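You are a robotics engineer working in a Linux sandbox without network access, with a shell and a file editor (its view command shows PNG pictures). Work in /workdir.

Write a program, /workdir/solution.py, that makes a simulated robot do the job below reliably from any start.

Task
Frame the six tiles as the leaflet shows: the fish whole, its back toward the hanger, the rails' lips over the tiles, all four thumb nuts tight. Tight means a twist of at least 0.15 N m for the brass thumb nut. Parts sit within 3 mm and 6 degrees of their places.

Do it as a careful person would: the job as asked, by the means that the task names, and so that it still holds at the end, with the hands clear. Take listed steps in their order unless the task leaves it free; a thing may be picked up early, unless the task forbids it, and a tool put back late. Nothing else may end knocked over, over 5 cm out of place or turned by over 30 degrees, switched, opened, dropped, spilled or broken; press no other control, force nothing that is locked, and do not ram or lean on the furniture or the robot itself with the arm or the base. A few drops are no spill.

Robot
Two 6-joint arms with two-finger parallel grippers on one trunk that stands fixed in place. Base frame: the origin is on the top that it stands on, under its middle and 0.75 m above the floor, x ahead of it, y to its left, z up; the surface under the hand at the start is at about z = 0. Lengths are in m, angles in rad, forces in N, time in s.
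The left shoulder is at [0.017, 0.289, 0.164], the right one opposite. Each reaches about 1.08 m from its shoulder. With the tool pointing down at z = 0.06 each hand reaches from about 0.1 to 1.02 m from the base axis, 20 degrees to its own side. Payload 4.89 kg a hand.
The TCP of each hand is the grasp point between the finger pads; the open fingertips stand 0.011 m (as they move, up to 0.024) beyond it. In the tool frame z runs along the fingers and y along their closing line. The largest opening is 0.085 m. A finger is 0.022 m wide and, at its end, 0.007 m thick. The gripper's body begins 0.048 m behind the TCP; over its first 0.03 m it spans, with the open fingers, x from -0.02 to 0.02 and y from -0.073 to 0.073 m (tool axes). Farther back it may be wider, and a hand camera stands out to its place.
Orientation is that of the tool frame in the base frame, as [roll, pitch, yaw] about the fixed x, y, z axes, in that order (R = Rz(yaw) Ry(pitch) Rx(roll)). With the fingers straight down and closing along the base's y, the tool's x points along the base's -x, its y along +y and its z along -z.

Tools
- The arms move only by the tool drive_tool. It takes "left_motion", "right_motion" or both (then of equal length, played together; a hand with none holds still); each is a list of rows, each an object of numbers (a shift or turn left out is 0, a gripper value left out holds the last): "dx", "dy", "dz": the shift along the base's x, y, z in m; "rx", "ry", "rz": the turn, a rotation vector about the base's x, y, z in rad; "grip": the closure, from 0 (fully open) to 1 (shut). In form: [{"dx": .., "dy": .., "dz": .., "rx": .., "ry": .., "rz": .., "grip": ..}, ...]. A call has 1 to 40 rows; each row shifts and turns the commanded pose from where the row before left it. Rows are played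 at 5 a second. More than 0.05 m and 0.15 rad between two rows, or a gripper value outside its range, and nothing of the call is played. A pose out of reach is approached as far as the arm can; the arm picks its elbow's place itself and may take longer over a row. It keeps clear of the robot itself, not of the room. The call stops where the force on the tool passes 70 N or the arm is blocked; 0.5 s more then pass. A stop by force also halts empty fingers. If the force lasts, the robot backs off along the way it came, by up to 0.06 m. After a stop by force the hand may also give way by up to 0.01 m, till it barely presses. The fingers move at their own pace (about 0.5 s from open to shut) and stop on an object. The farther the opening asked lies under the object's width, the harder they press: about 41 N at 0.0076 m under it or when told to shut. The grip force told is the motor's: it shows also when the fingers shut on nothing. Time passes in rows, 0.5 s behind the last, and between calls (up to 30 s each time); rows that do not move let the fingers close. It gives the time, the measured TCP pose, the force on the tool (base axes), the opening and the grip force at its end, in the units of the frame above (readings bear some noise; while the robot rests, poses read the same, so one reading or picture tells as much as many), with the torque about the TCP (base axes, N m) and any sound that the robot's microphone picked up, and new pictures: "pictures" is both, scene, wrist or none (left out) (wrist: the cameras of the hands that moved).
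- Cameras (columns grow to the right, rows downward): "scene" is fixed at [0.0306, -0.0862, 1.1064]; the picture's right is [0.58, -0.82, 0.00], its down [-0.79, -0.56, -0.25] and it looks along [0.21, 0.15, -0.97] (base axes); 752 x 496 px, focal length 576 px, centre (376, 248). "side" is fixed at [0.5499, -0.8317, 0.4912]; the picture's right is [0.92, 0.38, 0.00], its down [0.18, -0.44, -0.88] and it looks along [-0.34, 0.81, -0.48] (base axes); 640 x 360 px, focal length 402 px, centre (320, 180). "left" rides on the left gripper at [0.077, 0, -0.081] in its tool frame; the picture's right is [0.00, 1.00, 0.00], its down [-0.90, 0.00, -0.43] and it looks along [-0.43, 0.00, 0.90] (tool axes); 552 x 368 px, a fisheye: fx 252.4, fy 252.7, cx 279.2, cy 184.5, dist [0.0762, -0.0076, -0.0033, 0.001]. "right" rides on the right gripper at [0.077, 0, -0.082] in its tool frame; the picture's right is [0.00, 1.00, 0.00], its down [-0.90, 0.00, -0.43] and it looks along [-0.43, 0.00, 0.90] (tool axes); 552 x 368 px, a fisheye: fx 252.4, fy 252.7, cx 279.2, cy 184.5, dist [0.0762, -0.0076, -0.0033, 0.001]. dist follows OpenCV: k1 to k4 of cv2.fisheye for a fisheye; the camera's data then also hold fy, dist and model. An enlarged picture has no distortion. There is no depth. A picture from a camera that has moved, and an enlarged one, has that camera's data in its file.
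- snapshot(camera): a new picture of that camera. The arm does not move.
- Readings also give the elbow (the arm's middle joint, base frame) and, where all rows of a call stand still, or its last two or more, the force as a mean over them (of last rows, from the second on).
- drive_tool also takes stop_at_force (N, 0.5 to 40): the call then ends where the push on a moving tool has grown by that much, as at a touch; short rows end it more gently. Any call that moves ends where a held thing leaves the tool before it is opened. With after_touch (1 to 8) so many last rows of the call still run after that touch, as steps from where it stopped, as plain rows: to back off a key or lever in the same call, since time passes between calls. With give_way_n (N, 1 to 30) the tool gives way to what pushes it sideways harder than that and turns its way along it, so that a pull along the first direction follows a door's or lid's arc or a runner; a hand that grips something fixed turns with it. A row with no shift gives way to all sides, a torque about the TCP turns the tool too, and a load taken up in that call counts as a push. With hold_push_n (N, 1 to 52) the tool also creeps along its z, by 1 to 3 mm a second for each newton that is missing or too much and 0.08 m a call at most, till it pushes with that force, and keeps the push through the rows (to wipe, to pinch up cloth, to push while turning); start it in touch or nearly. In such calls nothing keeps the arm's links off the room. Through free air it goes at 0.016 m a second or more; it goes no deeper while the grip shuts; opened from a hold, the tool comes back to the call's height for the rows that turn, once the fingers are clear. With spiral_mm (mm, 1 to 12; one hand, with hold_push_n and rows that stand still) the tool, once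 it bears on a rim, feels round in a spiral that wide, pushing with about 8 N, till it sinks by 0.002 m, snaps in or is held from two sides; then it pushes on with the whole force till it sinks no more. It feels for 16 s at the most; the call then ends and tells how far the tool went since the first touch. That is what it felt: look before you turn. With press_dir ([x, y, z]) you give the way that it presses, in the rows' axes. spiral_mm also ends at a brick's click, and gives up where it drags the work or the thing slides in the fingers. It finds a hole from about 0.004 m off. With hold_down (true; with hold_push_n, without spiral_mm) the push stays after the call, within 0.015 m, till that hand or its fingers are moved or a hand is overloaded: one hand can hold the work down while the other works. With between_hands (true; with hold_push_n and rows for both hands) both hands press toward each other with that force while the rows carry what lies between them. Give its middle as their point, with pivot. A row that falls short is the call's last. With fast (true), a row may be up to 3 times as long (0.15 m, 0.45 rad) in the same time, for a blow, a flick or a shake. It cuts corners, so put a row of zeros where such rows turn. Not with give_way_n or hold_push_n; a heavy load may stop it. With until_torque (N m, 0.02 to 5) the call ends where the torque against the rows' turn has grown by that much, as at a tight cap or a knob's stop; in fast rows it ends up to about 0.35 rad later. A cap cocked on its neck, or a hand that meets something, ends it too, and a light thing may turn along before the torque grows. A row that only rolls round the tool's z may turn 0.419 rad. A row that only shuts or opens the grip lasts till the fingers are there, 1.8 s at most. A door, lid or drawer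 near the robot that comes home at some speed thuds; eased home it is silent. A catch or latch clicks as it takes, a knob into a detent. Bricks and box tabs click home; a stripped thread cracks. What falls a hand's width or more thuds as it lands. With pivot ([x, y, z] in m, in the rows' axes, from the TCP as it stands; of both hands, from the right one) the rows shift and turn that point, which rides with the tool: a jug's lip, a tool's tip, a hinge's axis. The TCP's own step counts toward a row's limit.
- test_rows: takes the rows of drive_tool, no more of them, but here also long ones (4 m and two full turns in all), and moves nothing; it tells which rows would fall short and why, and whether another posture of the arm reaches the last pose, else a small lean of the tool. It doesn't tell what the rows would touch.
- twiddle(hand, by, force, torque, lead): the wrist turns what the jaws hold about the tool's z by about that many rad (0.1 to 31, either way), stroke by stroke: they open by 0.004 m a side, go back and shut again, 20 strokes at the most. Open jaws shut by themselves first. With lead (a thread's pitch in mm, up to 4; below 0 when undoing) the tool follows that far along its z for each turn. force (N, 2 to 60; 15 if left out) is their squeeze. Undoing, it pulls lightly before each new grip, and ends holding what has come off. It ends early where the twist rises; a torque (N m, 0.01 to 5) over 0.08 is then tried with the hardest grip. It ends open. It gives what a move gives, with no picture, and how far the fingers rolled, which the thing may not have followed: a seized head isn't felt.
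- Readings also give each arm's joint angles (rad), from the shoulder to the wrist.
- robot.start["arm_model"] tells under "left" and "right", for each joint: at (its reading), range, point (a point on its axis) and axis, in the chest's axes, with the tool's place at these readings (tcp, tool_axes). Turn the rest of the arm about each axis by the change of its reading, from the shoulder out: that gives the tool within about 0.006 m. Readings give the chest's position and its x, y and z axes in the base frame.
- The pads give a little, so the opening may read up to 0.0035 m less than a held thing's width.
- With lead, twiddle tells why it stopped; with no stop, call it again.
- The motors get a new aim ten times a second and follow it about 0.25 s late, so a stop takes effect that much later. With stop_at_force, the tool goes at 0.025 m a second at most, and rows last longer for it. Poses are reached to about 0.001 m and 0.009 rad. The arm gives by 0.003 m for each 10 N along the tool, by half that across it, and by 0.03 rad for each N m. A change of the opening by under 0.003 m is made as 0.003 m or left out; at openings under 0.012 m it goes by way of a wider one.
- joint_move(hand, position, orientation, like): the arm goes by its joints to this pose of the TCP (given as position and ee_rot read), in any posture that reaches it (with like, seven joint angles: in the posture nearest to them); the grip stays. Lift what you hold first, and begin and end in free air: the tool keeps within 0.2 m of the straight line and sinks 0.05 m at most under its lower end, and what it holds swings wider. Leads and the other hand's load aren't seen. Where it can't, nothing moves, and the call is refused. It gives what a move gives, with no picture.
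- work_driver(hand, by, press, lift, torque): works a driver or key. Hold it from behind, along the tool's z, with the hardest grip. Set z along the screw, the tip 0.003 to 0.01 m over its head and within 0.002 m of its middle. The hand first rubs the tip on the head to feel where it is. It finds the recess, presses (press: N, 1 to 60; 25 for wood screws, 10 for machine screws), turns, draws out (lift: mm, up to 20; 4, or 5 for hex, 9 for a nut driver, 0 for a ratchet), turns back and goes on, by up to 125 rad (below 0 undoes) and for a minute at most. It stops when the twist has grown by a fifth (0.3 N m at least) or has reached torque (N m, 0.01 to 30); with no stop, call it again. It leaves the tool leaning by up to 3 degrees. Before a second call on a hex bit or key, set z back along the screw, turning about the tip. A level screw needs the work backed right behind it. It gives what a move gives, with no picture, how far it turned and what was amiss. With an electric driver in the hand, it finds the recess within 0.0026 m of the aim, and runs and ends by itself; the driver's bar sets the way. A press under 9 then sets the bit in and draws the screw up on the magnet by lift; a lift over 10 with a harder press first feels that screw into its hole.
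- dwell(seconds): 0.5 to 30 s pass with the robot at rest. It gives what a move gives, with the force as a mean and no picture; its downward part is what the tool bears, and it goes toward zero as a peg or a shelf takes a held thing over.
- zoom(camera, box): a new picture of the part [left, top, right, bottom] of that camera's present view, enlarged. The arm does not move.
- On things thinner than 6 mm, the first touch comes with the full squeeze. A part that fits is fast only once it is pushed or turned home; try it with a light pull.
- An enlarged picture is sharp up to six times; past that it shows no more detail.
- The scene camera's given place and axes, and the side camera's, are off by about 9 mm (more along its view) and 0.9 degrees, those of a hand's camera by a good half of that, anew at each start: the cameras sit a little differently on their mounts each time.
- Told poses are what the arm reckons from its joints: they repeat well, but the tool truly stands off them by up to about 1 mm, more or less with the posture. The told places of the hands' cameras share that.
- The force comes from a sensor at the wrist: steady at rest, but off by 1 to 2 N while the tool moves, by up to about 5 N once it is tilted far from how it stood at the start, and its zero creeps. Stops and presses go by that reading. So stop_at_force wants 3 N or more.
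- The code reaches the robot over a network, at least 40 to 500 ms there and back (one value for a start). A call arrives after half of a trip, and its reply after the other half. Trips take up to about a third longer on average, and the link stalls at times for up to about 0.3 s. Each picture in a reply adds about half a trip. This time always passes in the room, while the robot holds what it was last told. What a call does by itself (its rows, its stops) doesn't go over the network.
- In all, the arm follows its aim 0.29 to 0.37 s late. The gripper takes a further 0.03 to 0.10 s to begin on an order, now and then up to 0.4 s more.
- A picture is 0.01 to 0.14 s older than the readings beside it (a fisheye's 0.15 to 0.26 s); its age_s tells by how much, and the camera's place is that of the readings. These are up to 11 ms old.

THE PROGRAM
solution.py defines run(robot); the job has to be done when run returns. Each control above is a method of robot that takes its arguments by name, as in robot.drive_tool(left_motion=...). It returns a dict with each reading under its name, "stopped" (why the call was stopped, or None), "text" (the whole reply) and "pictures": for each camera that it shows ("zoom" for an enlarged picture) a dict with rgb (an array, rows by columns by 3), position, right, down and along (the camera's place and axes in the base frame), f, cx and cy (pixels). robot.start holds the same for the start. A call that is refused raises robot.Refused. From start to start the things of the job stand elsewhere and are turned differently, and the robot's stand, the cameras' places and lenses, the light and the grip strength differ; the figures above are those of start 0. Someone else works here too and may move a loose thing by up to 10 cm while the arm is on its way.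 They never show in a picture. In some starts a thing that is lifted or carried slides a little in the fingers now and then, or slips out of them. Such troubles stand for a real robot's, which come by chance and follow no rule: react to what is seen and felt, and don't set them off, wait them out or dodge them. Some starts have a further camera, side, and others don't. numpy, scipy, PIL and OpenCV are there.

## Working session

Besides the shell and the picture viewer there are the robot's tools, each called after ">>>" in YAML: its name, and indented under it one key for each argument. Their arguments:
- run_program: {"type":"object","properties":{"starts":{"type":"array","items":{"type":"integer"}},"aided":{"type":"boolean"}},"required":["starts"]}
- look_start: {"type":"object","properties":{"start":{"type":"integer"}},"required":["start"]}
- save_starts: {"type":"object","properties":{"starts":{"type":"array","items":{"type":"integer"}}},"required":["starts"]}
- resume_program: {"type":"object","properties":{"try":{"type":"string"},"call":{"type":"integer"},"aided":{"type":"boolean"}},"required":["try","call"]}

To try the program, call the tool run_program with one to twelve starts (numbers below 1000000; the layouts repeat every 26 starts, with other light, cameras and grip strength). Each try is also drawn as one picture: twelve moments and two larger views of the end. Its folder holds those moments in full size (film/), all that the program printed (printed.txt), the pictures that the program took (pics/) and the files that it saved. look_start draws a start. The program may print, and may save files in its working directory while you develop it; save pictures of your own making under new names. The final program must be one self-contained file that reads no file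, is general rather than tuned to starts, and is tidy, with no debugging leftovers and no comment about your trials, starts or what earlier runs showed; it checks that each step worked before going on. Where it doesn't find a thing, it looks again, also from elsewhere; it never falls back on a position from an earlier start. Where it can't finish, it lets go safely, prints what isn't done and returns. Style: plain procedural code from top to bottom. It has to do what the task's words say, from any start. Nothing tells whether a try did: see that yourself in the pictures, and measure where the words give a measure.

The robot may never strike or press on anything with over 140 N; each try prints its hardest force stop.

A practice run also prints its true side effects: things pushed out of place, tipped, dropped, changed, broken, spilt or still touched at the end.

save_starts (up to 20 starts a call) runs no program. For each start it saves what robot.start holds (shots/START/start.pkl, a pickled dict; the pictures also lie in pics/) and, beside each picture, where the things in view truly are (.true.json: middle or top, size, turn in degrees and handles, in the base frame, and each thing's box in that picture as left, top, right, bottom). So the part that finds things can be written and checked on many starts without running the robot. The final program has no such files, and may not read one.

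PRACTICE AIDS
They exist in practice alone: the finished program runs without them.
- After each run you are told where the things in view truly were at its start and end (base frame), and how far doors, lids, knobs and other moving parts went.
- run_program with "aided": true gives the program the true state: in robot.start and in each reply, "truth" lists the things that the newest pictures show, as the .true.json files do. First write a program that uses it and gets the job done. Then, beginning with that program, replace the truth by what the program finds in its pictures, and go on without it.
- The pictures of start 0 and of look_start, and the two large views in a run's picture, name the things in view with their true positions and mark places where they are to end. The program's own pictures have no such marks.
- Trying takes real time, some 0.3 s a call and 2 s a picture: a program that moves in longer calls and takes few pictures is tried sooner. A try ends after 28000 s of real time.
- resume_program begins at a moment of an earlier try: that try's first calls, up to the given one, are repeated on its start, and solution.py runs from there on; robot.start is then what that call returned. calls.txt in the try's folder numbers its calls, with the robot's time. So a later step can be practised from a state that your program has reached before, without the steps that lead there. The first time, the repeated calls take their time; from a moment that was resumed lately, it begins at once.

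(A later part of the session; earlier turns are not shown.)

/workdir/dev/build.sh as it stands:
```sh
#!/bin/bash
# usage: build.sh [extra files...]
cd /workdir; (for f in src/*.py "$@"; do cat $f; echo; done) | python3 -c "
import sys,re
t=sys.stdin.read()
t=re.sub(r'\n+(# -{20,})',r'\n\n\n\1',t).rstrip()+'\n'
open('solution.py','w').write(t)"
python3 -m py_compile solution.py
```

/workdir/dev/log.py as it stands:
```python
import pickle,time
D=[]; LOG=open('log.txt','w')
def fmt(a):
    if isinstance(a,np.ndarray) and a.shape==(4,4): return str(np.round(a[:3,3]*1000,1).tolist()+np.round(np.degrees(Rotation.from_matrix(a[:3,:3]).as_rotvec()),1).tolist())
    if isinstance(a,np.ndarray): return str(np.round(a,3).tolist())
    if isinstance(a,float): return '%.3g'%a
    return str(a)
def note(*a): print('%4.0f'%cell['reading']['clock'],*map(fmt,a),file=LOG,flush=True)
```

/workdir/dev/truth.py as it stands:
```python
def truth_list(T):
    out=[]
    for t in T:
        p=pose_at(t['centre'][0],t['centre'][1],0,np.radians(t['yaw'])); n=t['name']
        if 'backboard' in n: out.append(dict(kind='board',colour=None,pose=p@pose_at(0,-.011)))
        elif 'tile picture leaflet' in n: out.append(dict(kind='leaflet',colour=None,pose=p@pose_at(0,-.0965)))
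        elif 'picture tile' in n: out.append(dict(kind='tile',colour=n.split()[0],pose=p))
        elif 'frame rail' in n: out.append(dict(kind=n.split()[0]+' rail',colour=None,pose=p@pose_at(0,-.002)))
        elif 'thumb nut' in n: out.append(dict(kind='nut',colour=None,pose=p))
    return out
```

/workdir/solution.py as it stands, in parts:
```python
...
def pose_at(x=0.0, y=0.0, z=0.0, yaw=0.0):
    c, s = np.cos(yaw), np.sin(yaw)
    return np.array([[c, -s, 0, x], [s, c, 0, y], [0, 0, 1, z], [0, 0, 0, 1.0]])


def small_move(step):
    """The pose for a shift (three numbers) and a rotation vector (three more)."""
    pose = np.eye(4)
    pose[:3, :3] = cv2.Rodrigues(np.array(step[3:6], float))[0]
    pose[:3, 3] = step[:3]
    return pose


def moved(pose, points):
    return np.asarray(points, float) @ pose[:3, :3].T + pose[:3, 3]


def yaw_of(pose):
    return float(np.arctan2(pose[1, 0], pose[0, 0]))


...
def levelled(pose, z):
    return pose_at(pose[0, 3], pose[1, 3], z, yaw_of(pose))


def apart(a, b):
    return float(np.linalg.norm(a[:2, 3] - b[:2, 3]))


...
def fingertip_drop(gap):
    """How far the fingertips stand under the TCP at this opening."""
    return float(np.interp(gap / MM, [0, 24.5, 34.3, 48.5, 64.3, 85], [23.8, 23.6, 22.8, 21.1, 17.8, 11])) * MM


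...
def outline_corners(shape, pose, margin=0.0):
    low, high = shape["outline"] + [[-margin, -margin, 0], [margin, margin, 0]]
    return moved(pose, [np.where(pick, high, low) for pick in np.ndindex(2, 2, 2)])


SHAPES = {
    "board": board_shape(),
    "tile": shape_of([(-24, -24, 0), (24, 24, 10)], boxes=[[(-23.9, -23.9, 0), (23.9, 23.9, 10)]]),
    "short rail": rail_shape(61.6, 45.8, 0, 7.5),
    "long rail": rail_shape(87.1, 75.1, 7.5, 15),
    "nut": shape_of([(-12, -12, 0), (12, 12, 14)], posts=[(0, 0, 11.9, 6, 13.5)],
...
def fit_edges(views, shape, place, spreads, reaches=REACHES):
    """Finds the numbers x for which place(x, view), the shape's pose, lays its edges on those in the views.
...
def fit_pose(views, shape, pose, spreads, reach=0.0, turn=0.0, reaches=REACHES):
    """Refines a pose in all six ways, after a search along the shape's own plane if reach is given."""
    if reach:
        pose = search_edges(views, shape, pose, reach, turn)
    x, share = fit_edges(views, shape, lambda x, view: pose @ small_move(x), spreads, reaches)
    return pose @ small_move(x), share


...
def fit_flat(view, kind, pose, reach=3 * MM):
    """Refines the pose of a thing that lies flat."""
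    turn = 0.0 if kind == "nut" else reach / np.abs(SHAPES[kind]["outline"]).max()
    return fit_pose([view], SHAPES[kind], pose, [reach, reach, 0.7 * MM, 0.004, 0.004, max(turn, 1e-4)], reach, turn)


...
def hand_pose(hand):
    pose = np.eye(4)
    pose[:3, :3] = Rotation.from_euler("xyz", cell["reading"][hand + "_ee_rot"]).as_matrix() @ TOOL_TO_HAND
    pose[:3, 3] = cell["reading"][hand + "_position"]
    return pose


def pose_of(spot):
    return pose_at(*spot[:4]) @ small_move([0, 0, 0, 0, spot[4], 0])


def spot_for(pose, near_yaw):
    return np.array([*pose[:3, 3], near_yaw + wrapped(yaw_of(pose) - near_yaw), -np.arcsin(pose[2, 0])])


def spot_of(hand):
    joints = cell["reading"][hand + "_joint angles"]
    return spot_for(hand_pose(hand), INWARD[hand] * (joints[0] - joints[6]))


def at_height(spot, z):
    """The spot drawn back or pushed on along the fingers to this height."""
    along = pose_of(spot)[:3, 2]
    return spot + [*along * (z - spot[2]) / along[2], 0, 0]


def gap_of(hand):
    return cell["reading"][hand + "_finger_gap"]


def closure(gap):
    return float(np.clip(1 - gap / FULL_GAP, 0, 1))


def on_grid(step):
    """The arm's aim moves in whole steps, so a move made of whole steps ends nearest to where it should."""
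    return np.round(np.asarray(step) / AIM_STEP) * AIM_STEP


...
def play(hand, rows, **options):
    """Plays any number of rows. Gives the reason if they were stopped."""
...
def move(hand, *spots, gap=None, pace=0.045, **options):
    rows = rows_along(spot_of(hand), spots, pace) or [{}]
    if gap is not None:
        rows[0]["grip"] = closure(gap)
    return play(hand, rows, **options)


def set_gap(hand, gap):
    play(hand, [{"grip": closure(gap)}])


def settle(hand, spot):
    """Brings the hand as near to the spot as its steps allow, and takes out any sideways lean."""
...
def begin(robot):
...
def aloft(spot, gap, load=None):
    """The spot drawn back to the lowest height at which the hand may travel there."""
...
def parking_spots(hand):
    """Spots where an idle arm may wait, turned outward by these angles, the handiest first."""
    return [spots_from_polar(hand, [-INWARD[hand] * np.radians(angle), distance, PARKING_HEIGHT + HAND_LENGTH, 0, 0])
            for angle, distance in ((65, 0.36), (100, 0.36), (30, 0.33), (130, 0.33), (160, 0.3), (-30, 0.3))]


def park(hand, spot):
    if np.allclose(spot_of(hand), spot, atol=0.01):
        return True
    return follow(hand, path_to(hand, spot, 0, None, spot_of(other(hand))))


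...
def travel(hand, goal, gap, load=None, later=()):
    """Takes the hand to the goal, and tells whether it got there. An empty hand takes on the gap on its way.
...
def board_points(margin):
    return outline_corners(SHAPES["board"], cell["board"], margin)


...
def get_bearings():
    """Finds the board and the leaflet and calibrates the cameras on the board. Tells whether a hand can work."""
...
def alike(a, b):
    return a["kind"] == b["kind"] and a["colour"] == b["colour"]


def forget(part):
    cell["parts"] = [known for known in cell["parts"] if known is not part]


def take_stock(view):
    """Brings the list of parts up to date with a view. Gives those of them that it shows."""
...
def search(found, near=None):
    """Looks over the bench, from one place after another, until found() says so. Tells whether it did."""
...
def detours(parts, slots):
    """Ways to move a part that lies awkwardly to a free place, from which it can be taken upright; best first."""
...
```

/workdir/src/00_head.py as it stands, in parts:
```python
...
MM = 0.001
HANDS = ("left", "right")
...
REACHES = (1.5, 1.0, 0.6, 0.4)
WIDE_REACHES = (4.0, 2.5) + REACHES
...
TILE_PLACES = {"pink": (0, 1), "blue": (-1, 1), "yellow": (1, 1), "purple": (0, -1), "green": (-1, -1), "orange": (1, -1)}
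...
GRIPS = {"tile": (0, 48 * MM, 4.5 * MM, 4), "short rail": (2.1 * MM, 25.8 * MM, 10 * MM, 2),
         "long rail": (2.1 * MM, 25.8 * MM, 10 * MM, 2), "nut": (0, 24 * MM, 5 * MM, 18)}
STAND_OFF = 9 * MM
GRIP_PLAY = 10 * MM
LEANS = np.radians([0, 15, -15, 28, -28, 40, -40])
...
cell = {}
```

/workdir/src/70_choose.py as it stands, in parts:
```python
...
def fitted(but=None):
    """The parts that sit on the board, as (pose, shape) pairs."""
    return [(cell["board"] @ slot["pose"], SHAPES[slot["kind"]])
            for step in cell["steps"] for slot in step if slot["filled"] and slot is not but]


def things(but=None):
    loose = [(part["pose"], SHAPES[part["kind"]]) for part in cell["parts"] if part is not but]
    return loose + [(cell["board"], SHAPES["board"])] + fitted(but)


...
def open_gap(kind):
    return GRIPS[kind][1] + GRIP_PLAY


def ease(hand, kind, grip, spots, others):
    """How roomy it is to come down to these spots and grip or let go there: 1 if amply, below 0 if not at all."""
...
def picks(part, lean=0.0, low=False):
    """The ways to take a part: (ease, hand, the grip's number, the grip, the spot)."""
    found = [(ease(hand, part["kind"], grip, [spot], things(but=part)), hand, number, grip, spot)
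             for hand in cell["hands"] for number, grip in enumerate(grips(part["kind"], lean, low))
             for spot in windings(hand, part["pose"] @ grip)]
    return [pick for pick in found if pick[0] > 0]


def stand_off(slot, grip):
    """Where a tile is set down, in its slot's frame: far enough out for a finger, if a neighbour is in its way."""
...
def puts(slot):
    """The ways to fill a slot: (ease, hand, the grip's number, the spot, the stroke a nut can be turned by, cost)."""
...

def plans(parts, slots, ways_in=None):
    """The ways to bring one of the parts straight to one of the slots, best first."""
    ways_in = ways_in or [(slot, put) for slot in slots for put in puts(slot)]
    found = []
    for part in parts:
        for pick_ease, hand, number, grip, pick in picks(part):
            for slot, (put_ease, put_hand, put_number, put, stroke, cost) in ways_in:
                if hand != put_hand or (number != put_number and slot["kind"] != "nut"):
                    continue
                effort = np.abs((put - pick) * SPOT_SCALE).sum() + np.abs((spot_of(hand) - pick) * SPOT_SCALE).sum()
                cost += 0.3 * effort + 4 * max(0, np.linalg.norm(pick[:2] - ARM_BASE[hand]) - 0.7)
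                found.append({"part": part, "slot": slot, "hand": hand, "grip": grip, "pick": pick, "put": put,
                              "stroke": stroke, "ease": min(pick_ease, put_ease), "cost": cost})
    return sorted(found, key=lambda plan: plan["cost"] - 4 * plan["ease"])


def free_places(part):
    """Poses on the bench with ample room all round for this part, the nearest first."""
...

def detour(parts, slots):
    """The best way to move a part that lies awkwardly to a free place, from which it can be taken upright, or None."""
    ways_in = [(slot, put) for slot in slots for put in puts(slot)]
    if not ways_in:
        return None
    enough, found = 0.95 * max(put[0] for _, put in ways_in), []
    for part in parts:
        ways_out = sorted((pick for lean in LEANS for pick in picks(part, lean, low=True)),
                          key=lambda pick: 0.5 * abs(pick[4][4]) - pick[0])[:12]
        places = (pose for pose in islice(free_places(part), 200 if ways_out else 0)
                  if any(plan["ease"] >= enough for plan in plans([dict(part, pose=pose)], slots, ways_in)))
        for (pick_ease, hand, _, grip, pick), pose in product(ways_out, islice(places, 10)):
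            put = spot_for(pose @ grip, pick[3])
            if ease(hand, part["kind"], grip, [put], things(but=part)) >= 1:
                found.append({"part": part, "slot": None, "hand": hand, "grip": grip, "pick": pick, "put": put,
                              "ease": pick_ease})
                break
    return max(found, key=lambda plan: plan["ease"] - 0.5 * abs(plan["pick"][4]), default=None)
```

```bash
cd /workdir && awk '/^def run/,0' runs/015_start17/solution.py | tail -45; tail -c 1500 runs/011_start17/printed.txt; tail -c 700 runs/013_start17/printed.txt
```

```text
def run(robot):
    S={'r':robot.drive_tool(left_motion=[{}])}
    def go(rows,**k): S['r']=robot.drive_tool(left_motion=rows,**k); return S['r']
    def pos(): return np.array(S['r']['left_position'])*1000
    def yaw(): return S['r']['left_ee_rot'][2]
    def st():
        T=robot.snapshot(camera='left')['truth']
        return [(t['centre'],t['yaw'],t['tilt']) for t in T if ('nut' in t['name'] and t['centre'][2]>.02 and t['centre'][0]<.3)],[t['yaw'] for t in T if 'backboard' in t['name']]
    go([{'dz':-.001}]*9,stop_at_force=3); p0=pos(); y0=yaw(); print(p0,st())
    go([{'dz':-.001}])
    span=np.radians(70); total=0; low=0
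    for i in range(45):
        r=go([{'rz':-span/4}]*4,until_torque=.2); turned=(y0-yaw())%(2*np.pi); total+=turned
        if i<4 or i%6==0 or r['stopped']: print(i,round(r['clock']),r['stopped'] and r['stopped'][:70],round(turned,2),round(total,1),np.round(pos()-p0,1),r['left_ft_force'],r['left_moment'][2],st())
        if r['stopped']: break
        dz=min(0,round(p0[2]-total/(2*np.pi)-pos()[2]))/1000
        go([{'grip':1-.031/.0852}]+[{'rz':turned/3}]*3+[{'dz':dz},{'grip':1}])
    for q in (.2,.2,.25):
        b=(y0-yaw()+1)%(2*np.pi)-1
        go([{'grip':1-.031/.0852}]+[{'rz':b/3}]*3+[{},{'grip':1}])
        r=go([{'rz':-span/14}]*14,until_torque=q); print(q,bool(r['stopped']),round((y0-yaw()+1)%(2*np.pi)-1,2),r['left_moment'][2],st())
    go([{'grip':.55}])
    r=robot.twiddle(hand='left',by=-1.5,force=40,lead=-1); print(st())
    for q in (.05,.15): robot.twiddle(hand='left',by=3,force=15,torque=q,lead=1); print(q,st())
0]] | fingers rolled: 7.069 | strokes: 5 | stopped: the twist at the wrist rose to the torque asked for [-0.01, 0.04, -0.01] 0.0355
[ 0.365      -0.1006      0.0579     -0.31359265] [ 0.36552814 -0.10083935  0.05818201 -0.99974166]
  after [-0.24, 0.04, 0.33, 0.17, -0.13, -0.0] 0.79 board [1.38, -0.02, 0.41, -0.02, 0.03, -0.49] 0.69
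nut1 held [-0.15, -0.98, -0.37, 0.18, -0.12, -0.0] 0.75 board [-1.06, 0.91, 0.07, 0.0, 0.0, 0.15] 0.77
   miss [ -0.2   -0.29 -10.73  -0.47]
  down True 5.23 [-0.3, 0.0, 0.0]
.1858, -0.2789, 0.5449] | chest position: [0.0001, -0.0, 0.1639] | chest axes: [[1.0, 0.0, 0.0], [0.0, 1.0, 0.0], [0.0, 0.0, 1.0]] | fingers rolled: 18.151 | strokes: 7 [-0.03, 0.1, -0.01] 0.036
[ 0.2357      0.0698      0.0601     -3.44159265] [ 0.2359016   0.06921192  0.05816905 -1.00279115]
.1858, -0.2789, 0.5449] | chest position: [0.0001, -0.0, 0.1639] | chest axes: [[1.0, 0.0, 0.0], [0.0, 1.0, 0.0], [0.0, 0.0, 1.0]] | fingers rolled: 15.708 | strokes: 6 [0.13, -0.05, -0.01] 0.036
[ 0.2349      0.0699      0.0571     -3.43259265] [ 0.2359016   0.06921192  0.05816905 -1.00279115]
9] | chest axes: [[1.0, 0.0, 0.0], [0.0, 1.0, 0.0], [0.0, 0.0, 1.0]] | fingers rolled: 4.381 | strokes: 4 | stopped: the twist at the wrist rose to the torque asked for [0.02, 0.07, -0.01] 0.0365
[ 0.2348      0.07        0.0564     -1.04559265] [ 0.2359016   0.06921192  0.05816905 -1.00279115]
  after [-0.46, 0.34, -0.01, -0.48, 0.85, 0.0] 0.88 board [-1.62, -0.68, 0.11, 0.04, -0.02, 0.28] 0.75
e': 0.3, 'lead': 1} fingers rolled: 0.0 | strokes: 2 | stopped: the twist at the wrist rose to the torque asked for [] 2.553 682
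    [([0.31, -0.014, 0.019], -88.0), ([0.234, 0.07, 0.036], -136.0)]
{'by': 3, 'force': 15, 'torque': 0.4, 'lead': 1} fingers rolled: 3.002 | strokes: 3 [] 1.646 700
    [([0.31, -0.014, 0.019], -88.0), ([0.234, 0.07, 0.036], -138.0)]
{'by': 3, 'force': 15, 'torque': 0.5, 'lead': 1} fingers rolled: 3.002 | strokes: 3 [] 0.749 717
    [([0.309, -0.014, 0.019], -88.0), ([0.233, 0.07, 0.036], -139.0)]
{'by': 3, 'force': 15, 'torque': 0.7, 'lead': 1} fingers rolled: 3.002 | strokes: 2 [] -0.155 733
    [([0.309, -0.013, 0.019], -88.0), ([0.234, 0.071, 0.036], -141.0)]
```

```bash
cd /workdir && python3 - <<'EOF'
p='src/70_choose.py'; t=open(p).read()
i=t.index('def detour(parts, slots):')
t=t[:i]+'''def detours(parts, slots, ways_in):
    """The ways to move a part that lies awkwardly to a free place, from which it can be taken upright; best first."""
    enough, found = 0.95 * max(put[0] for _, put in ways_in), []
    for part in parts:
        ways_out = sorted((pick for lean in LEANS for pick in picks(part, lean, low=True)),
                          key=lambda pick: 0.5 * abs(pick[4][4]) - pick[0])[:12]
        places = list(islice((pose for pose in islice(free_places(part), 200 if ways_out else 0)
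                              if any(plan["ease"] >= enough for plan in plans([dict(part, pose=pose)], ways_in))), 10))
        for pick_ease, hand, _, grip, pick in ways_out:
            spots = (spot_for(pose @ grip, pick[3]) for pose in places)
            put = next((spot for spot in spots if ease(hand, part["kind"], grip, [spot], things(but=part)) >= 1), None)
            if put is not None:
                found.append({"part": part, "slot": None, "hand": hand, "grip": grip, "pick": pick, "put": put,
                              "ease": pick_ease})
    return sorted(found, key=lambda plan: 0.5 * abs(plan["pick"][4]) - plan["ease"])
'''
t=t.replace('def detours(parts, slots, ways_in)','def detours(parts, ways_in)')
t=t.replace('''def plans(parts, slots, ways_in=None):
    """The ways to bring one of the parts straight to one of the slots, best first."""
    ways_in = ways_in or [(slot, put) for slot in slots for put in puts(slot)]
''','''def plans(parts, ways_in):
    """The ways to bring one of the parts straight to a slot, given as pairs of a slot and a put; best first."""
''')
t=t.replace('''def things(but=None):''','''def assembly():
    """The board and the parts that sit on it as one shape."""
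    whole = dict(SHAPES["board"])
    for pose, shape in fitted():
        pose = inv(cell["board"]) @ pose
        whole["lines"] = whole["lines"] + [moved(pose, line) for line in shape["lines"]]
        whole["boxes"] = whole["boxes"] + [np.sort(moved(pose, box), axis=0) for box in shape["boxes"]]
        whole["rings"] = whole["rings"] + [(*moved(pose, ring[:3]), *ring[3:]) for ring in shape["rings"]]
        whole["posts"] = whole["posts"] + [post + [*pose[:2, 3], 0, pose[2, 3], pose[2, 3]] for post in shape["posts"]]
    return whole


def things(but=None):''')
open(p,'w').write(t)

p='src/00_head.py'; t=open(p).read()
t=t.replace('''STAND_OFF = 9 * MM
''','''HOVER = {"tile": 13 * MM, "short rail": 26 * MM, "long rail": 26 * MM, "nut": 23 * MM}
DITHERS = np.array([(0, 0), (0, 0), (0, -1), (1, 0), (-1, 0), (0, 1)]) * MM
SHUT_FINGERS = np.array([11, 7.5]) * MM
THREAD_PITCH = 1 * MM
STAND_OFF = 9 * MM
''')
open(p,'w').write(t)
EOF
cat > src/80_handle.py <<'EOF'

# ---------------------------------------------------------------- taking and carrying

def holds(hand, kind):
    return abs(gap_of(hand) - GRIPS[kind][1]) < 4 * MM


def lift(hand, load=None):
    move(hand, aloft(spot_of(hand), gap_of(hand), load))


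def lower(hand, z, force):
    """Goes down along the fingers till they meet something, to this height at the lowest. Gives the height reached."""
    move(hand, at_height(spot_of(hand), z), pace=0.004, stop_at_force=force)
    return spot_of(hand)[2]


def let_go(hand, kind):
    set_gap(hand, GRIPS[kind][1] + 5 * MM)
    lift(hand)


def differ(a, b, shift, turn):
    return apart(a, b) > shift or abs(yaw_of(inv(a) @ b)) > turn


def confirm(hand, part):
    """Measures a part from close by. Tells whether it lies where it was thought to."""
    kind, before = part["kind"], part["pose"]
    view = look(hand, outline_corners(SHAPES[kind], before, 0.025))
    part["range"] = np.inf
    if not any(shown is part for shown in take_stock(view)):
        pose, share = fit_flat(view, kind, before, 5 * MM)
        note("confirm fallback", kind, share)
        if share < 0.6:
            forget(part)
            return False
        part["pose"] = levelled(pose, before[2, 3])
    if kind == "nut":
        part["pose"] = pose_at(*part["pose"][:3, 3], yaw_of(before))
    note("confirm", kind, part["colour"], inv(before) @ part["pose"])
    return not differ(before, part["pose"], 8 * MM, 0.15)


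def grasp(hand, part, grip):
    """Comes down on a part and grips it. Tells whether the hand holds it."""
    kind = part["kind"]
    spot = spot_for(part["pose"] @ grip, spot_of(hand)[3])
    above = at_height(spot, spot[2] + 0.02)
    move(hand, above, gap=open_gap(kind))
    settle(hand, above)
    if lower(hand, spot[2], 5) < spot[2] + 2.5 * MM:
        set_gap(hand, 0)
    note("grasp", hand, kind, spot_of(hand) - spot, gap_of(hand), cell["reading"][hand + "_finger_force"])
    if holds(hand, kind):
        forget(part)
        return True
    set_gap(hand, open_gap(kind))
    lift(hand)
    return False


def measure_load(hand, load):
    """The load as it now sits in the fingers, or None if it isn't found there."""
    shape, held = load
    view = look(hand, outline_corners(shape, hand_pose(hand) @ held, 0.008))
    spreads = [3 * MM, MM, 2 * MM, 0.01, 0.06, 0.015]
    x, share = max((fit_edges([view], shape, lambda x, view: view["hand"] @ small_move(x) @ held, spreads, reaches)
                    for reaches in (REACHES, WIDE_REACHES)), key=lambda fit: fit[1])
    note("load", small_move(x), share)
    return (shape, small_move(x) @ held) if share > 0.45 else None


def locate_board(hand, load=None):
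    """Measures the board anew. Gives the view, or None if the board isn't where it was."""
    view = look(hand, board_points(0.008))
    view["blockers"] += [(view["hand"] @ load[1], load[0])] if load else []
    spreads = [2 * MM, 2 * MM, MM, 0.003, 0.003, 0.02]
    pose, share = fit_pose([view], assembly(), cell["board"], spreads, 5 * MM, 0.03)
    if share < 0.45:
        note("board lost", share)
        return None
    before = cell["board"]
    cell["board"] = pose
    fine, fine_share = fit_pose([dict(view, blockers=view["blockers"] + fitted())], SHAPES["board"], pose, spreads, reaches=REACHES[1:])
    note("board", inv(before) @ fine, share, fine_share, inv(pose) @ fine)
    cell["board"], view["board"] = levelled(fine, 0), fine
    return view


def set_down(hand, kind, load, spot):
    """Lays the load on the bench at this spot of the hand. Gives the pose in which it was laid there."""
    if travel(hand, aloft(spot, open_gap(kind), load), open_gap(kind), load):
        move(hand, at_height(spot, spot[2] + 0.015))
    lower(hand, spot[2] - 3 * MM, 4)
    pose = levelled(hand_pose(hand) @ load[1], 0)
    let_go(hand, kind)
    return pose


# ---------------------------------------------------------------- fitting a part

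def line_up(hand, load, target, height):
    """Measures load and board and brings the load this high over its target. Gives the hand's spot when it is there."""
    measured = measure_load(hand, load)
    if measured is None or locate_board(hand, measured) is None:
        return None
    held = measured[1]
    goal = spot_for(cell["board"] @ target @ inv(levelled(held, held[2, 3])), spot_of(hand)[3])
    settle(hand, goal + [0, 0, height, 0, 0])
    note("lined up", (spot_of(hand) - goal) * [1000, 1000, 1000, 57.3, 57.3])
    return goal


def touch_stud(hand, goal):
    """Sets a nut on its stud. Tells whether it sank over the tip, by comparing with a touch beside its hole."""
    move(hand, goal + [0, 0, 0.013, 0, 0])
    centred = spot_of(hand)
    move(hand, centred + [*4 * MM * pose_of(goal)[:2, 1], 0, 0, 0])
    on_tip = lower(hand, goal[2] + 4 * MM, 3)
    move(hand, at_height(spot_of(hand), centred[2]))
    settle(hand, at_height(goal, centred[2]))
    sunk = on_tip - lower(hand, goal[2] + 2 * MM, 3)
    note("stud", (on_tip - goal[2]) * 1000, sunk * 1000, (spot_of(hand) - goal) * 1000)
    return sunk > 1.3 * MM


def bring_down(hand, slot, load, target):
    """Lowers the load into its place, measuring anew and aiming a little aside when it catches. Tells whether it sits."""
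    kind = slot["kind"]
    if line_up(hand, load, target, HOVER[kind]) is None:
        return False
    for dither in DITHERS:
        goal = line_up(hand, load, target @ pose_at(*dither), HOVER[kind])
        if goal is None or not holds(hand, kind):
            return False
        if kind == "nut":
            if touch_stud(hand, goal):
                return True
        else:
            left = lower(hand, goal[2] - 2 * MM, 4 if kind == "tile" else 10) - goal[2]
            note("down", left * 1000, cell["reading"][hand + "_ft_force"])
            if left < (1.7 if kind == "tile" else 5) * MM:
                return True
        move(hand, at_height(spot_of(hand), goal[2] + HOVER[kind]))
    return False


def twist(hand, angle, pace, torque):
    """Turns the gripped nut clockwise. Gives how far it went and whether the torque ended it."""
    start, count = spot_of(hand)[3], int(np.ceil(angle / pace))
    stopped = play(hand, [{"rz": -angle / count}] * count, until_torque=torque)
    return start - spot_of(hand)[3], bool(stopped)


def grip_anew(hand, start, z, gap):
    """Lets go of the nut, turns back to the stroke's start and grips again at this height."""
    back = on_grid(np.array([*start[:2], z, *start[3:]]) - spot_of(hand))
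    count = max(1, int(np.ceil(abs(back[3]) / 0.4)))
    play(hand, [{"grip": closure(0.031)}] + [{"rz": back[3] / count}] * count
         + [{"dz": min(0.0, back[2])}, {"grip": closure(gap)}])


def screw_down(hand, stroke):
    """Runs a nut down its stud in strokes and tightens it. Tells whether it took the torque."""
    play(hand, [{"dz": -MM}])
    start, total, seated = spot_of(hand), 0.0, False
    while not seated and total < 50 and holds(hand, "nut"):
        turned, seated = twist(hand, stroke, 0.4, 0.15)
        total += turned
        grip_anew(hand, start, start[2] + MM - total / (2 * np.pi) * THREAD_PITCH, 0 if seated else 0.021)
    note("run down", total, seated, (spot_of(hand) - start) * 1000)
    firm = 0
    for torque in (0.25, 0.25, 0.25, 0.22, 0.22, 0.19, 0.19) if seated else ():
        turned, stopped = twist(hand, min(stroke, 0.7), 0.087, torque)
        note("tighten", torque, turned, stopped, cell["reading"][hand + "_moment"])
        firm = firm + 1 if stopped else 0
        if firm == 2:
            return True
        grip_anew(hand, start, spot_of(hand)[2], 0)
    return False


def measure_slot(hand, slot, offset=np.eye(4)):
    """The pose of the part in a slot, in the slot's frame, or None if no such part lies there."""
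    view = locate_board(hand)
    if view is None:
        return None
    view["blockers"] += fitted(but=slot)
    home = view["board"] @ slot["pose"]
    turn = 1e-4 if slot["kind"] == "nut" else 0.03
    pose, share = fit_pose([view], SHAPES[slot["kind"]], home @ offset, [2 * MM, 2 * MM, 2 * MM, 0.03, 0.03, turn], 3 * MM, turn)
    note("slot", slot["name"], inv(home) @ pose, share)
    return inv(home) @ pose if share > 0.4 else None


def nudge(hand, slot, outward, proud):
    """Pushes a tile that stands proud of its place by that much inward, with the shut fingers."""
    start = spot_of(hand)
    way = (cell["board"][:3, :2] @ outward)
    reach = np.abs(way @ pose_of(start)[:3, :2]) @ SHUT_FINGERS
    edge = moved(cell["board"] @ slot["pose"], [*24 * MM * outward, 3 * MM + fingertip_drop(0)]) + reach * way
    square = yaw_of(cell["board"]) + np.round((start[3] - yaw_of(cell["board"])) / (np.pi / 2)) * np.pi / 2
    end = np.array([*edge, square, 0])
    behind = end + [*way * (proud + 4 * MM), 0, 0]
    move(hand, at_height(behind, end[2] + 0.025), gap=0)
    settle(hand, at_height(behind, end[2] + 0.025))
    if lower(hand, end[2], 4) < end[2] + 2 * MM:
        move(hand, end, pace=0.003, stop_at_force=8)
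        note("nudge", outward, proud * 1000, (spot_of(hand) - end)[:3] @ way * 1000)
        move(hand, behind)
    move(hand, start, gap=open_gap("tile"))


def true_up(hand, slot, offset):
    """Pushes a laid tile in from its free sides till it leaves room for the rails. Gives its pose in the slot."""
    column, row = TILE_PLACES[slot["colour"]]
    sides = [np.array(side, float) for side in ((0, row), (column, 0)) if any(side)]
    offset = measure_slot(hand, slot, offset)
    for _ in range(4):
        if offset is None:
            break
        corners = outline_corners(SHAPES["tile"], offset)[:, :2]
        proud, outward = max((((corners @ side).max() - 24 * MM, side) for side in sides), key=lambda pair: pair[0])
        if proud < 0.8 * MM:
            break
        nudge(hand, slot, outward, proud)
        offset = measure_slot(hand, slot, pose_at(*offset[:2, 3] * (1 - np.abs(outward))))
    return offset


def fit_part(plan, load):
    """Puts the held part in its slot and lets go. Gives its pose in the slot, or None while the hand still has it."""
    hand, slot, kind = plan["hand"], plan["slot"], plan["slot"]["kind"]
    offset = stand_off(slot, plan["grip"])
    if not bring_down(hand, slot, load, slot["pose"] @ offset):
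        return None
    if kind == "nut":
        slot["tight"] = screw_down(hand, plan["stroke"])
    let_go(hand, kind)
    slot["filled"] = True
    return true_up(hand, slot, offset) if kind == "tile" else measure_slot(hand, slot)
EOF
cat > src/90_job.py <<'EOF'

# ---------------------------------------------------------------- the job

def choices(parts, slots):
    """The plans to try for filling one of the slots, best first."""
    ways_in = [(slot, put) for slot in slots for put in puts(slot)]
    if not ways_in:
        return []
    direct = plans(parts, ways_in)
    if direct and direct[0]["ease"] >= 0.6 * max(put[0] for _, put in ways_in):
        return direct
    return [plan for plan in detours(parts, ways_in) if not direct or plan["ease"] > direct[0]["ease"]] + direct


def work_on(slots):
    """Makes one attempt to bring a part to one of these slots."""
    def candidates():
        return [part for part in cell["parts"] if alike(part, slots[0])]

    if not candidates() and not search(candidates, cell.get("last seen")):
        return
    kind = slots[0]["kind"]
    gap = open_gap(kind)
    for plan in choices(candidates(), slots)[:8]:
        hand, part, load = plan["hand"], plan["part"], (SHAPES[kind], inv(plan["grip"]))
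        over_put = aloft(plan["put"], gap, load)
        note("plan", plan["slot"] and plan["slot"]["name"], hand, plan["pick"], plan["put"], plan["ease"], plan.get("stroke"))
        if travel(hand, aloft(plan["pick"], gap, load), gap, later=[plan["pick"], over_put, plan["put"]]):
            break
    else:
        return
    cell["last seen"] = part["pose"]
    if not confirm(hand, part) or not grasp(hand, part, plan["grip"]):
        return
    lift(hand, load)
    if plan["slot"] is not None and holds(hand, kind) and travel(hand, over_put, gap, load, [plan["put"]]):
        fit_part(plan, load)
    if holds(hand, kind) and not (plan["slot"] or {}).get("filled"):
        part["pose"] = set_down(hand, kind, load, plan["pick" if plan["slot"] else "put"])
        cell["parts"].append(part)
    elif not (plan["slot"] or {}).get("filled"):
        note("DROPPED", kind, spot_of(hand))
        cell["last seen"] = hand_pose(hand)


def assemble():
    for step in cell["steps"]:
        for _ in range(len(step) + 6):
            slots = [slot for slot in step if not slot["filled"]]
            if slots:
                work_on(slots)
        if not all(slot["filled"] for slot in step):
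            return


def run(robot):
    begin(robot)
    if get_bearings():
        search(kit_complete)
        assemble()
    for hand in HANDS:
        park(hand, parking_spots(hand)[0])
    undone = [slot["name"] for step in cell["steps"] for slot in step if not slot["filled"]]
    print("Not done: " + ", ".join(undone) if undone else "The frame is finished.")
EOF
cat > dev/rec.py <<'EOF'
_look=look
def look(camera,points=None):
    v=_look(camera,points)
    import inspect
    D.append({**{k:x for k,x in v.items() if k not in('log','rgb','blockers')},'blockers':list(v['blockers']),'jpg':cv2.imencode('.png',v['rgb'])[1],'camera':camera,'t':cell['reading']['clock'],'by':[f.function for f in inspect.stack(0)[1:4]],'board':cell['board'],'filled':[s['name'] for st in cell['steps'] for s in st if s['filled']],'truth':TRUTH[0]})
    return v
TRUTH=[None]
_call=call
def call(name,**a):
    r=_call(name,**a)
    if 'truth' in r: TRUTH[0]=r['truth']
    s=r.get('stopped')
    if s and 'grew by' not in s and 'has grown' not in s: note('STOP',s[:150])
    if 'sound' in r.get('text','').lower(): note('SOUND',[x for x in r['text'].split('\n') if 'sound' in x.lower()])
    return r
_run=run
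def run(robot):
    try: _run(robot)
    finally: pickle.dump(D,open('D.pkl','wb'))
EOF
dev/build.sh dev/truth.py dev/log.py dev/rec.py && wc solution.py
```

```text
 1684 10483 80159 solution.py
```

>>> run_program:
  starts: [17]
  aided: true

```text
start 17: the program ran to its end; ended at 442 s after 329 calls; force stops 0; side effects: none; picture: runs/018_start17/film.png
truly, at the start (base frame, m): picture backboard middle [0.312, -0.015, 0.019], turned -88.0 degrees; blue picture tile middle [0.342, 0.17, 0.005], turned -92.0 degrees; pink picture tile middle [0.126, 0.069, 0.005], turned -173.0 degrees; yellow picture tile middle [0.146, 0.169, 0.005], turned 41.0 degrees; green picture tile middle [0.446, 0.327, 0.005], turned -80.0 degrees; purple picture tile middle [0.34, 0.32, 0.005], turned -154.0 degrees; orange picture tile middle [0.048, 0.163, 0.005], turned -34.0 degrees; short frame rail middle [0.115, -0.094, 0.008], turned -23.0 degrees; long frame rail middle [0.474, 0.119, 0.008], turned -88.0 degrees; short frame rail middle [0.257, -0.259, 0.008], turned 177.0 degrees; long frame rail middle [0.432, -0.193, 0.008], turned 92.0 degrees; brass thumb nut middle [0.333, -0.182, 0.007], turned -151.0 degrees; brass thumb nut middle [0.118, -0.27, 0.007], turned 179.0 degrees; brass thumb nut middle [0.469, -0.448, 0.007], turned 45.0 degrees; brass thumb nut middle [0.48, -0.208, 0.007], turned -73.0 degrees; tile picture leaflet middle [0.611, -0.149, 0.133], turned -91.0 degrees
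truly, at the end (base frame, m): picture backboard middle [0.314, -0.029, 0.019], turned -86.0 degrees; blue picture tile middle [0.324, 0.024, 0.019], turned -86.0 degrees; pink picture tile middle [0.329, -0.028, 0.019], turned -86.0 degrees; yellow picture tile middle [0.332, -0.079, 0.019], turned -86.0 degrees; green picture tile middle [0.273, 0.021, 0.019], turned -86.0 degrees; purple picture tile middle [0.277, -0.032, 0.019], turned -86.0 degrees; orange picture tile middle [0.047, 0.158, 0.005], turned -33.0 degrees; short frame rail middle [0.115, -0.094, 0.008], turned -23.0 degrees; long frame rail middle [0.474, 0.119, 0.008], turned -88.0 degrees; short frame rail middle [0.257, -0.259, 0.008], turned 177.0 degrees; long frame rail middle [0.432, -0.193, 0.008], turned 92.0 degrees; brass thumb nut middle [0.333, -0.182, 0.007], turned -151.0 degrees; brass thumb nut middle [0.118, -0.27, 0.007], turned 179.0 degrees; brass thumb nut middle [0.469, -0.448, 0.007], turned 45.0 degrees; brass thumb nut middle [0.48, -0.208, 0.007], turned -73.0 degrees; steel spindle middle [0.233, 0.639, 0.041], turned 90.0 degrees
Not done: orange tile, short rail at the tail, short rail at the head, long rail at the back, long rail at the belly, thumb nut 1, thumb nut 2, thumb nut 3, thumb nut 4
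```

```bash
cd /workdir && cat runs/018_start17/log.txt | cut -c1-210
```

```text
  45 calibrated left 9 0.927
  81 calibrated right 9 0.849
 123 plan pink tile right [0.125, 0.068, 0.026, 3.252, -0.0] [0.325, -0.015, 0.04, -1.529, -0.0] 1 0
 128 confirm tile pink [-0.4, -0.2, 0.0, 0.0, 0.0, 0.3]
 133 grasp right tile [0.0, 0.001, -0.001, -0.002, 0.002] 0.048 33.3
 148 load [1.7, -0.5, -0.6, -0.1, 0.3, 0.2] 0.86
 148 board [-0.1, 0.3, -0.1, 0.0, -0.1, 0.0] 0.993 0.993 [0.0, -0.0, -0.0, -0.0, -0.0, 0.0]
 149 lined up [0.403, -0.395, 13.265, -0.014, 0.172]
 150 load [1.1, -0.3, -0.7, -0.1, -0.8, 0.2] 0.684
 150 board [0.3, -0.0, 0.2, -0.0, -0.1, 0.0] 0.974 0.978 [0.0, 0.0, 0.0, -0.0, -0.0, 0.0]
 150 lined up [0.575, 0.18, 13.123, -0.034, 0.172]
 152 down -1.58 [0.7, -1.7, 0.5]
 156 board [-0.2, 0.0, -0.3, -0.0, -0.1, -0.0] 0.835 0.948 [0.0, 0.0, -0.0, -0.0, -0.0, 0.0]
 156 slot pink tile [-0.2, 0.8, -0.8, 0.0, 0.2, 0.1] 0.827
 156 plan blue tile right [0.34, 0.169, 0.026, -1.602, -0.0] [0.323, 0.036, 0.04, -1.529, -0.0] 1 0
 159 confirm tile blue [1.4, 0.2, 0.0, 0.0, 0.0, 0.3]
 163 grasp right tile [0.0, 0.001, 0.0, 0.001, 0.005] 0 24.4
 166 plan blue tile right [0.341, 0.168, 0.026, -1.597, -0.0] [0.323, 0.036, 0.04, -1.529, -0.0] 1 0
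 168 confirm fallback tile 0.0585
 178 plan blue tile left [0.41, 0.151, 0.026, 1.398, -0.0] [0.323, 0.036, 0.04, 1.613, -0.0] 1 0
 184 confirm tile blue [-1.2, 0.6, 0.0, 0.0, 0.0, 0.2]
 190 grasp left tile [-0.0, 0.0, -0.0, 0.002, 0.0] 0.048 33
 194 load [-0.2, 0.6, -0.9, 0.1, 1.3, 0.2] 0.931
 194 board [-1.4, -0.1, -0.3, 0.1, 0.0, -0.2] 0.78 0.855 [0.0, -0.0, 0.0, 0.0, 0.0, -0.0]
 196 lined up [0.105, -0.239, 12.603, -0.18, 0.115]
 197 load [-0.6, 0.6, -1.1, 0.1, 0.5, 0.1] 0.878
 197 board [0.2, 0.3, -0.2, 0.1, -0.0, 0.1] 0.892 0.945 [0.1, 0.0, -0.1, -0.1, 0.0, -0.0]
 197 lined up [-0.123, -0.302, 12.542, -0.248, 0.115]
 199 STOP stopped in row 4 (left hand): the force on the tool changed by as much as was asked; the commanded pose now lies on the row's line, as far along as th
 199 down -1.36 [-0.5, 0.4, -0.3]
 202 board [-0.0, -0.2, -0.3, 0.0, 0.0, -0.1] 0.784 0.861 [0.2, 0.0, 0.1, 0.1, 0.1, -0.1]
 202 slot blue tile [0.2, -0.5, -0.2, -0.1, -0.9, -0.2] 0.955
 202 plan yellow tile left [0.145, 0.168, 0.026, 0.72, -0.0] [0.327, -0.065, 0.04, -1.532, -0.0] 1 0
 206 confirm tile yellow [2.1, 1.3, 0.0, 0.0, 0.0, -0.2]
 210 grasp left tile [0.0, -0.001, -0.0, 0.002, 0.004] 0.048 33
 217 load [0.9, 0.5, -1.0, 0.0, 1.4, 0.0] 0.951
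 217 board [-0.1, 0.2, -0.1, -0.0, -0.1, 0.1] 0.643 0.766 [-0.2, 0.0, 0.0, 0.0, -0.0, 0.1]
 219 lined up [0.384, -0.087, 13.076, 0.043, 0.229]
 220 load [0.6, 0.5, -0.7, -0.0, 1.4, 0.1] 0.901
 220 board [-0.2, 0.0, -0.1, 0.1, -0.0, -0.0] 0.6 0.783 [-0.0, 0.0, 0.0, -0.0, -0.0, 0.0]
 220 lined up [0.292, 0.183, 13.141, 0.171, 0.229]
 222 STOP stopped in row 4 (left hand): the force on the tool changed by as much as was asked; the commanded pose now lies on the row's line, as far along as th
 222 down -0.859 [0.5, 0.2, 0.5]
 225 board [0.3, -0.0, 0.1, 0.1, -0.1, 0.0] 0.611 0.782 [-0.0, 0.0, 0.0, -0.0, -0.0, 0.0]
 225 slot yellow tile [-0.5, -0.5, -0.1, 0.3, 0.8, 0.4] 0.815
 225 plan purple tile left [0.339, 0.32, 0.026, -1.127, -0.0] [0.275, -0.016, 0.04, 0.04, -0.0] 1 0
 229 confirm tile purple [-0.3, -0.7, 0.0, 0.0, 0.0, 0.1]
 235 grasp left tile [-0.0, 0.0, 0.0, -0.003, -0.001] 0.048 32.9
 240 load [1.2, 0.7, -1.6, -0.0, 0.8, 0.4] 1
 240 board [0.0, -0.4, -0.2, -0.0, 0.0, -0.0] 0.859 0.945 [-0.0, -0.0, -0.0, -0.0, 0.0, 0.0]
 242 lined up [0.461, -0.068, 13.365, 0.094, -0.286]
 243 load [1.0, 0.7, -1.4, 0.0, 0.8, 0.2] 0.938
 243 board [-0.3, 0.3, -0.5, 0.1, -0.0, 0.1] 0.846 0.88 [-0.0, 0.0, 0.0, 0.0, -0.0, -0.0]
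 243 lined up [-0.052, -0.309, 13.585, -0.147, -0.286]
 245 STOP stopped in row 4 (left hand): the force on the tool changed by as much as was asked; the commanded pose now lies on the row's line, as far along as th
 245 down -1.22 [0.1, -0.2, -0.2]
 248 board [0.1, -0.1, -0.3, -0.0, -0.0, -0.1] 0.7 0.845 [0.1, 0.0, -0.0, -0.0, 0.1, 0.0]
 248 slot purple tile [0.5, -0.6, -0.2, 0.0, 0.5, 0.4] 0.864
 248 plan green tile left [0.446, 0.327, 0.026, 0.16, -0.0] [0.272, 0.044, 0.04, 0.039, -0.0] 1 0
 252 confirm tile green [-0.8, -0.0, 0.0, 0.0, 0.0, 0.3]
 258 grasp left tile [-0.001, 0.0, 0.0, 0.001, 0.0] 0.048 32.6
 262 load [-0.4, -0.2, 1.0, -0.1, 0.1, 0.2] 1
 262 board [-0.1, -0.2, 0.1, -0.0, 0.0, 0.0] 0.795 0.962 [-0.0, 0.0, 0.0, -0.0, 0.0, 0.0]
 264 lined up [0.329, 0.233, 13.078, -0.012, -0.172]
 265 load [0.9, 0.4, -1.5, 0.0, 0.7, -0.0] 0.99
 265 board [-0.1, -0.1, -0.2, -0.0, -0.0, 0.1] 0.847 0.92 [-0.2, -0.0, 0.2, 0.0, 0.0, 0.0]
 266 lined up [0.477, -0.232, 12.431, 0.239, -0.172]
 268 down -1.17 [-1.0, 1.2, -1.2]
 272 board [-0.0, 0.3, -0.4, 0.0, -0.1, -0.1] 0.785 0.916 [-0.0, 0.0, 0.2, 0.1, 0.1, -0.0]
 272 slot green tile [-8.6, -0.1, -0.6, 0.4, 0.0, 0.3] 0.951
 278 nudge [-1.0, 0.0] 8.74 0.631
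 281 board [5.6, 1.1, -0.1, 0.0, -0.1, 1.8] 0.496 0.496 [-0.2, -0.1, 0.8, 0.0, -0.0, 0.0]
 281 slot green tile [-0.1, 0.0, -0.9, 0.3, 0.0, 0.3] 0.617
 281 plan orange tile left [0.047, 0.161, 0.026, -0.588, -0.0] [0.27, -0.074, 0.04, -1.5, -0.0] 1 0
 285 confirm tile orange [-0.9, 1.7, 0.0, 0.0, 0.0, -0.1]
 290 grasp left tile [0.0, -0.0, 0.0, -0.004, -0.0] 0.048 32.2
 295 load [0.7, 0.6, -1.2, 0.0, 1.8, -0.1] 0.96
 295 board lost 0.381
 301 STOP stopped in row 5 (left hand): the force on the tool changed by as much as was asked; the commanded pose now lies on the row's line, as far along as th
 304 plan orange tile left [0.047, 0.16, 0.026, -0.589, -0.0] [0.27, -0.074, 0.04, -1.5, -0.0] 1 0
 306 confirm tile orange [-0.0, -0.1, 0.0, 0.0, 0.0, 0.5]
 311 grasp left tile [-0.0, -0.001, 0.0, -0.003, 0.0] 0.048 32.1
 317 load [0.3, 0.6, -1.3, 0.2, 1.7, -0.2] 0.957
 317 board lost 0.377
 323 STOP stopped in row 5 (left hand): the force on the tool changed by as much as was asked; the commanded pose now lies on the row's line, as far along as th
 325 plan orange tile left [0.047, 0.16, 0.026, -0.587, -0.0] [0.27, -0.074, 0.04, -1.5, -0.0] 1 0
 328 confirm tile orange [-0.9, -0.3, 0.0, 0.0, 0.0, -0.3]
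 335 grasp left tile [0.0, -0.0, 0.0, -0.003, -0.003] 0.048 32.8
 341 load [0.8, 0.6, -1.1, 0.1, 1.8, -0.2] 0.999
 341 board lost 0.388
 347 STOP stopped in row 5 (left hand): the force on the tool changed by as much as was asked; the commanded pose now lies on the row's line, as far along as th
 349 plan orange tile left [0.047, 0.159, 0.026, -0.587, -0.0] [0.27, -0.074, 0.04, -1.5, -0.0] 1 0
 351 confirm tile orange [-0.2, -0.1, 0.0, 0.0, 0.0, -0.2]
 356 grasp left tile [-0.0, -0.001, 0.0, 0.003, -0.002] 0.048 32.6
 361 load [0.1, 0.7, -1.6, 0.0, 1.0, 0.2] 0.958
 361 board lost 0.382
 368 STOP stopped in row 5 (left hand): the force on the tool changed by as much as was asked; the commanded pose now lies on the row's line, as far along as th
 370 plan orange tile left [0.047, 0.159, 0.026, -0.585, -0.0] [0.27, -0.074, 0.04, -1.5, -0.0] 1 0
 372 confirm tile orange [-0.6, 0.0, 0.0, 0.0, 0.0, -0.1]
 378 grasp left tile [0.0, -0.0, 0.0, 0.002, -0.002] 0.048 32.5
 383 load [0.3, 0.6, -1.5, 0.1, 1.8, -0.3] 0.949
 383 board lost 0.37
 389 STOP stopped in row 5 (left hand): the force on the tool changed by as much as was asked; the commanded pose now lies on the row's line, as far along as th
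 392 plan orange tile left [0.047, 0.159, 0.026, -0.585, -0.0] [0.27, -0.074, 0.04, -1.5, -0.0] 1 0
 394 confirm tile orange [-0.7, -0.3, 0.0, 0.0, 0.0, -0.0]
 401 grasp left tile [-0.0, 0.0, -0.0, 0.001, -0.002] 0.048 32.8
 406 load [1.6, 0.5, -1.0, 0.1, 1.2, -0.0] 0.911
 406 board lost 0.403
 412 STOP stopped in row 5 (left hand): the force on the tool changed by as much as was asked; the commanded pose now lies on the row's line, as far along as th
 415 plan orange tile left [0.047, 0.158, 0.026, -0.585, -0.0] [0.27, -0.074, 0.04, -1.5, -0.0] 1 0
 417 confirm tile orange [0.2, -0.3, 0.0, 0.0, 0.0, 0.0]
 423 grasp left tile [0.0, -0.0, 0.001, -0.001, -0.002] 0.048 33.3
 428 load [0.6, 0.5, -1.6, 0.1, 1.8, -0.2] 0.997
 428 board lost 0.382
 435 STOP stopped in row 5 (left hand): the force on the tool changed by as much as was asked; the commanded pose now lies on the row's line, as far along as th
```

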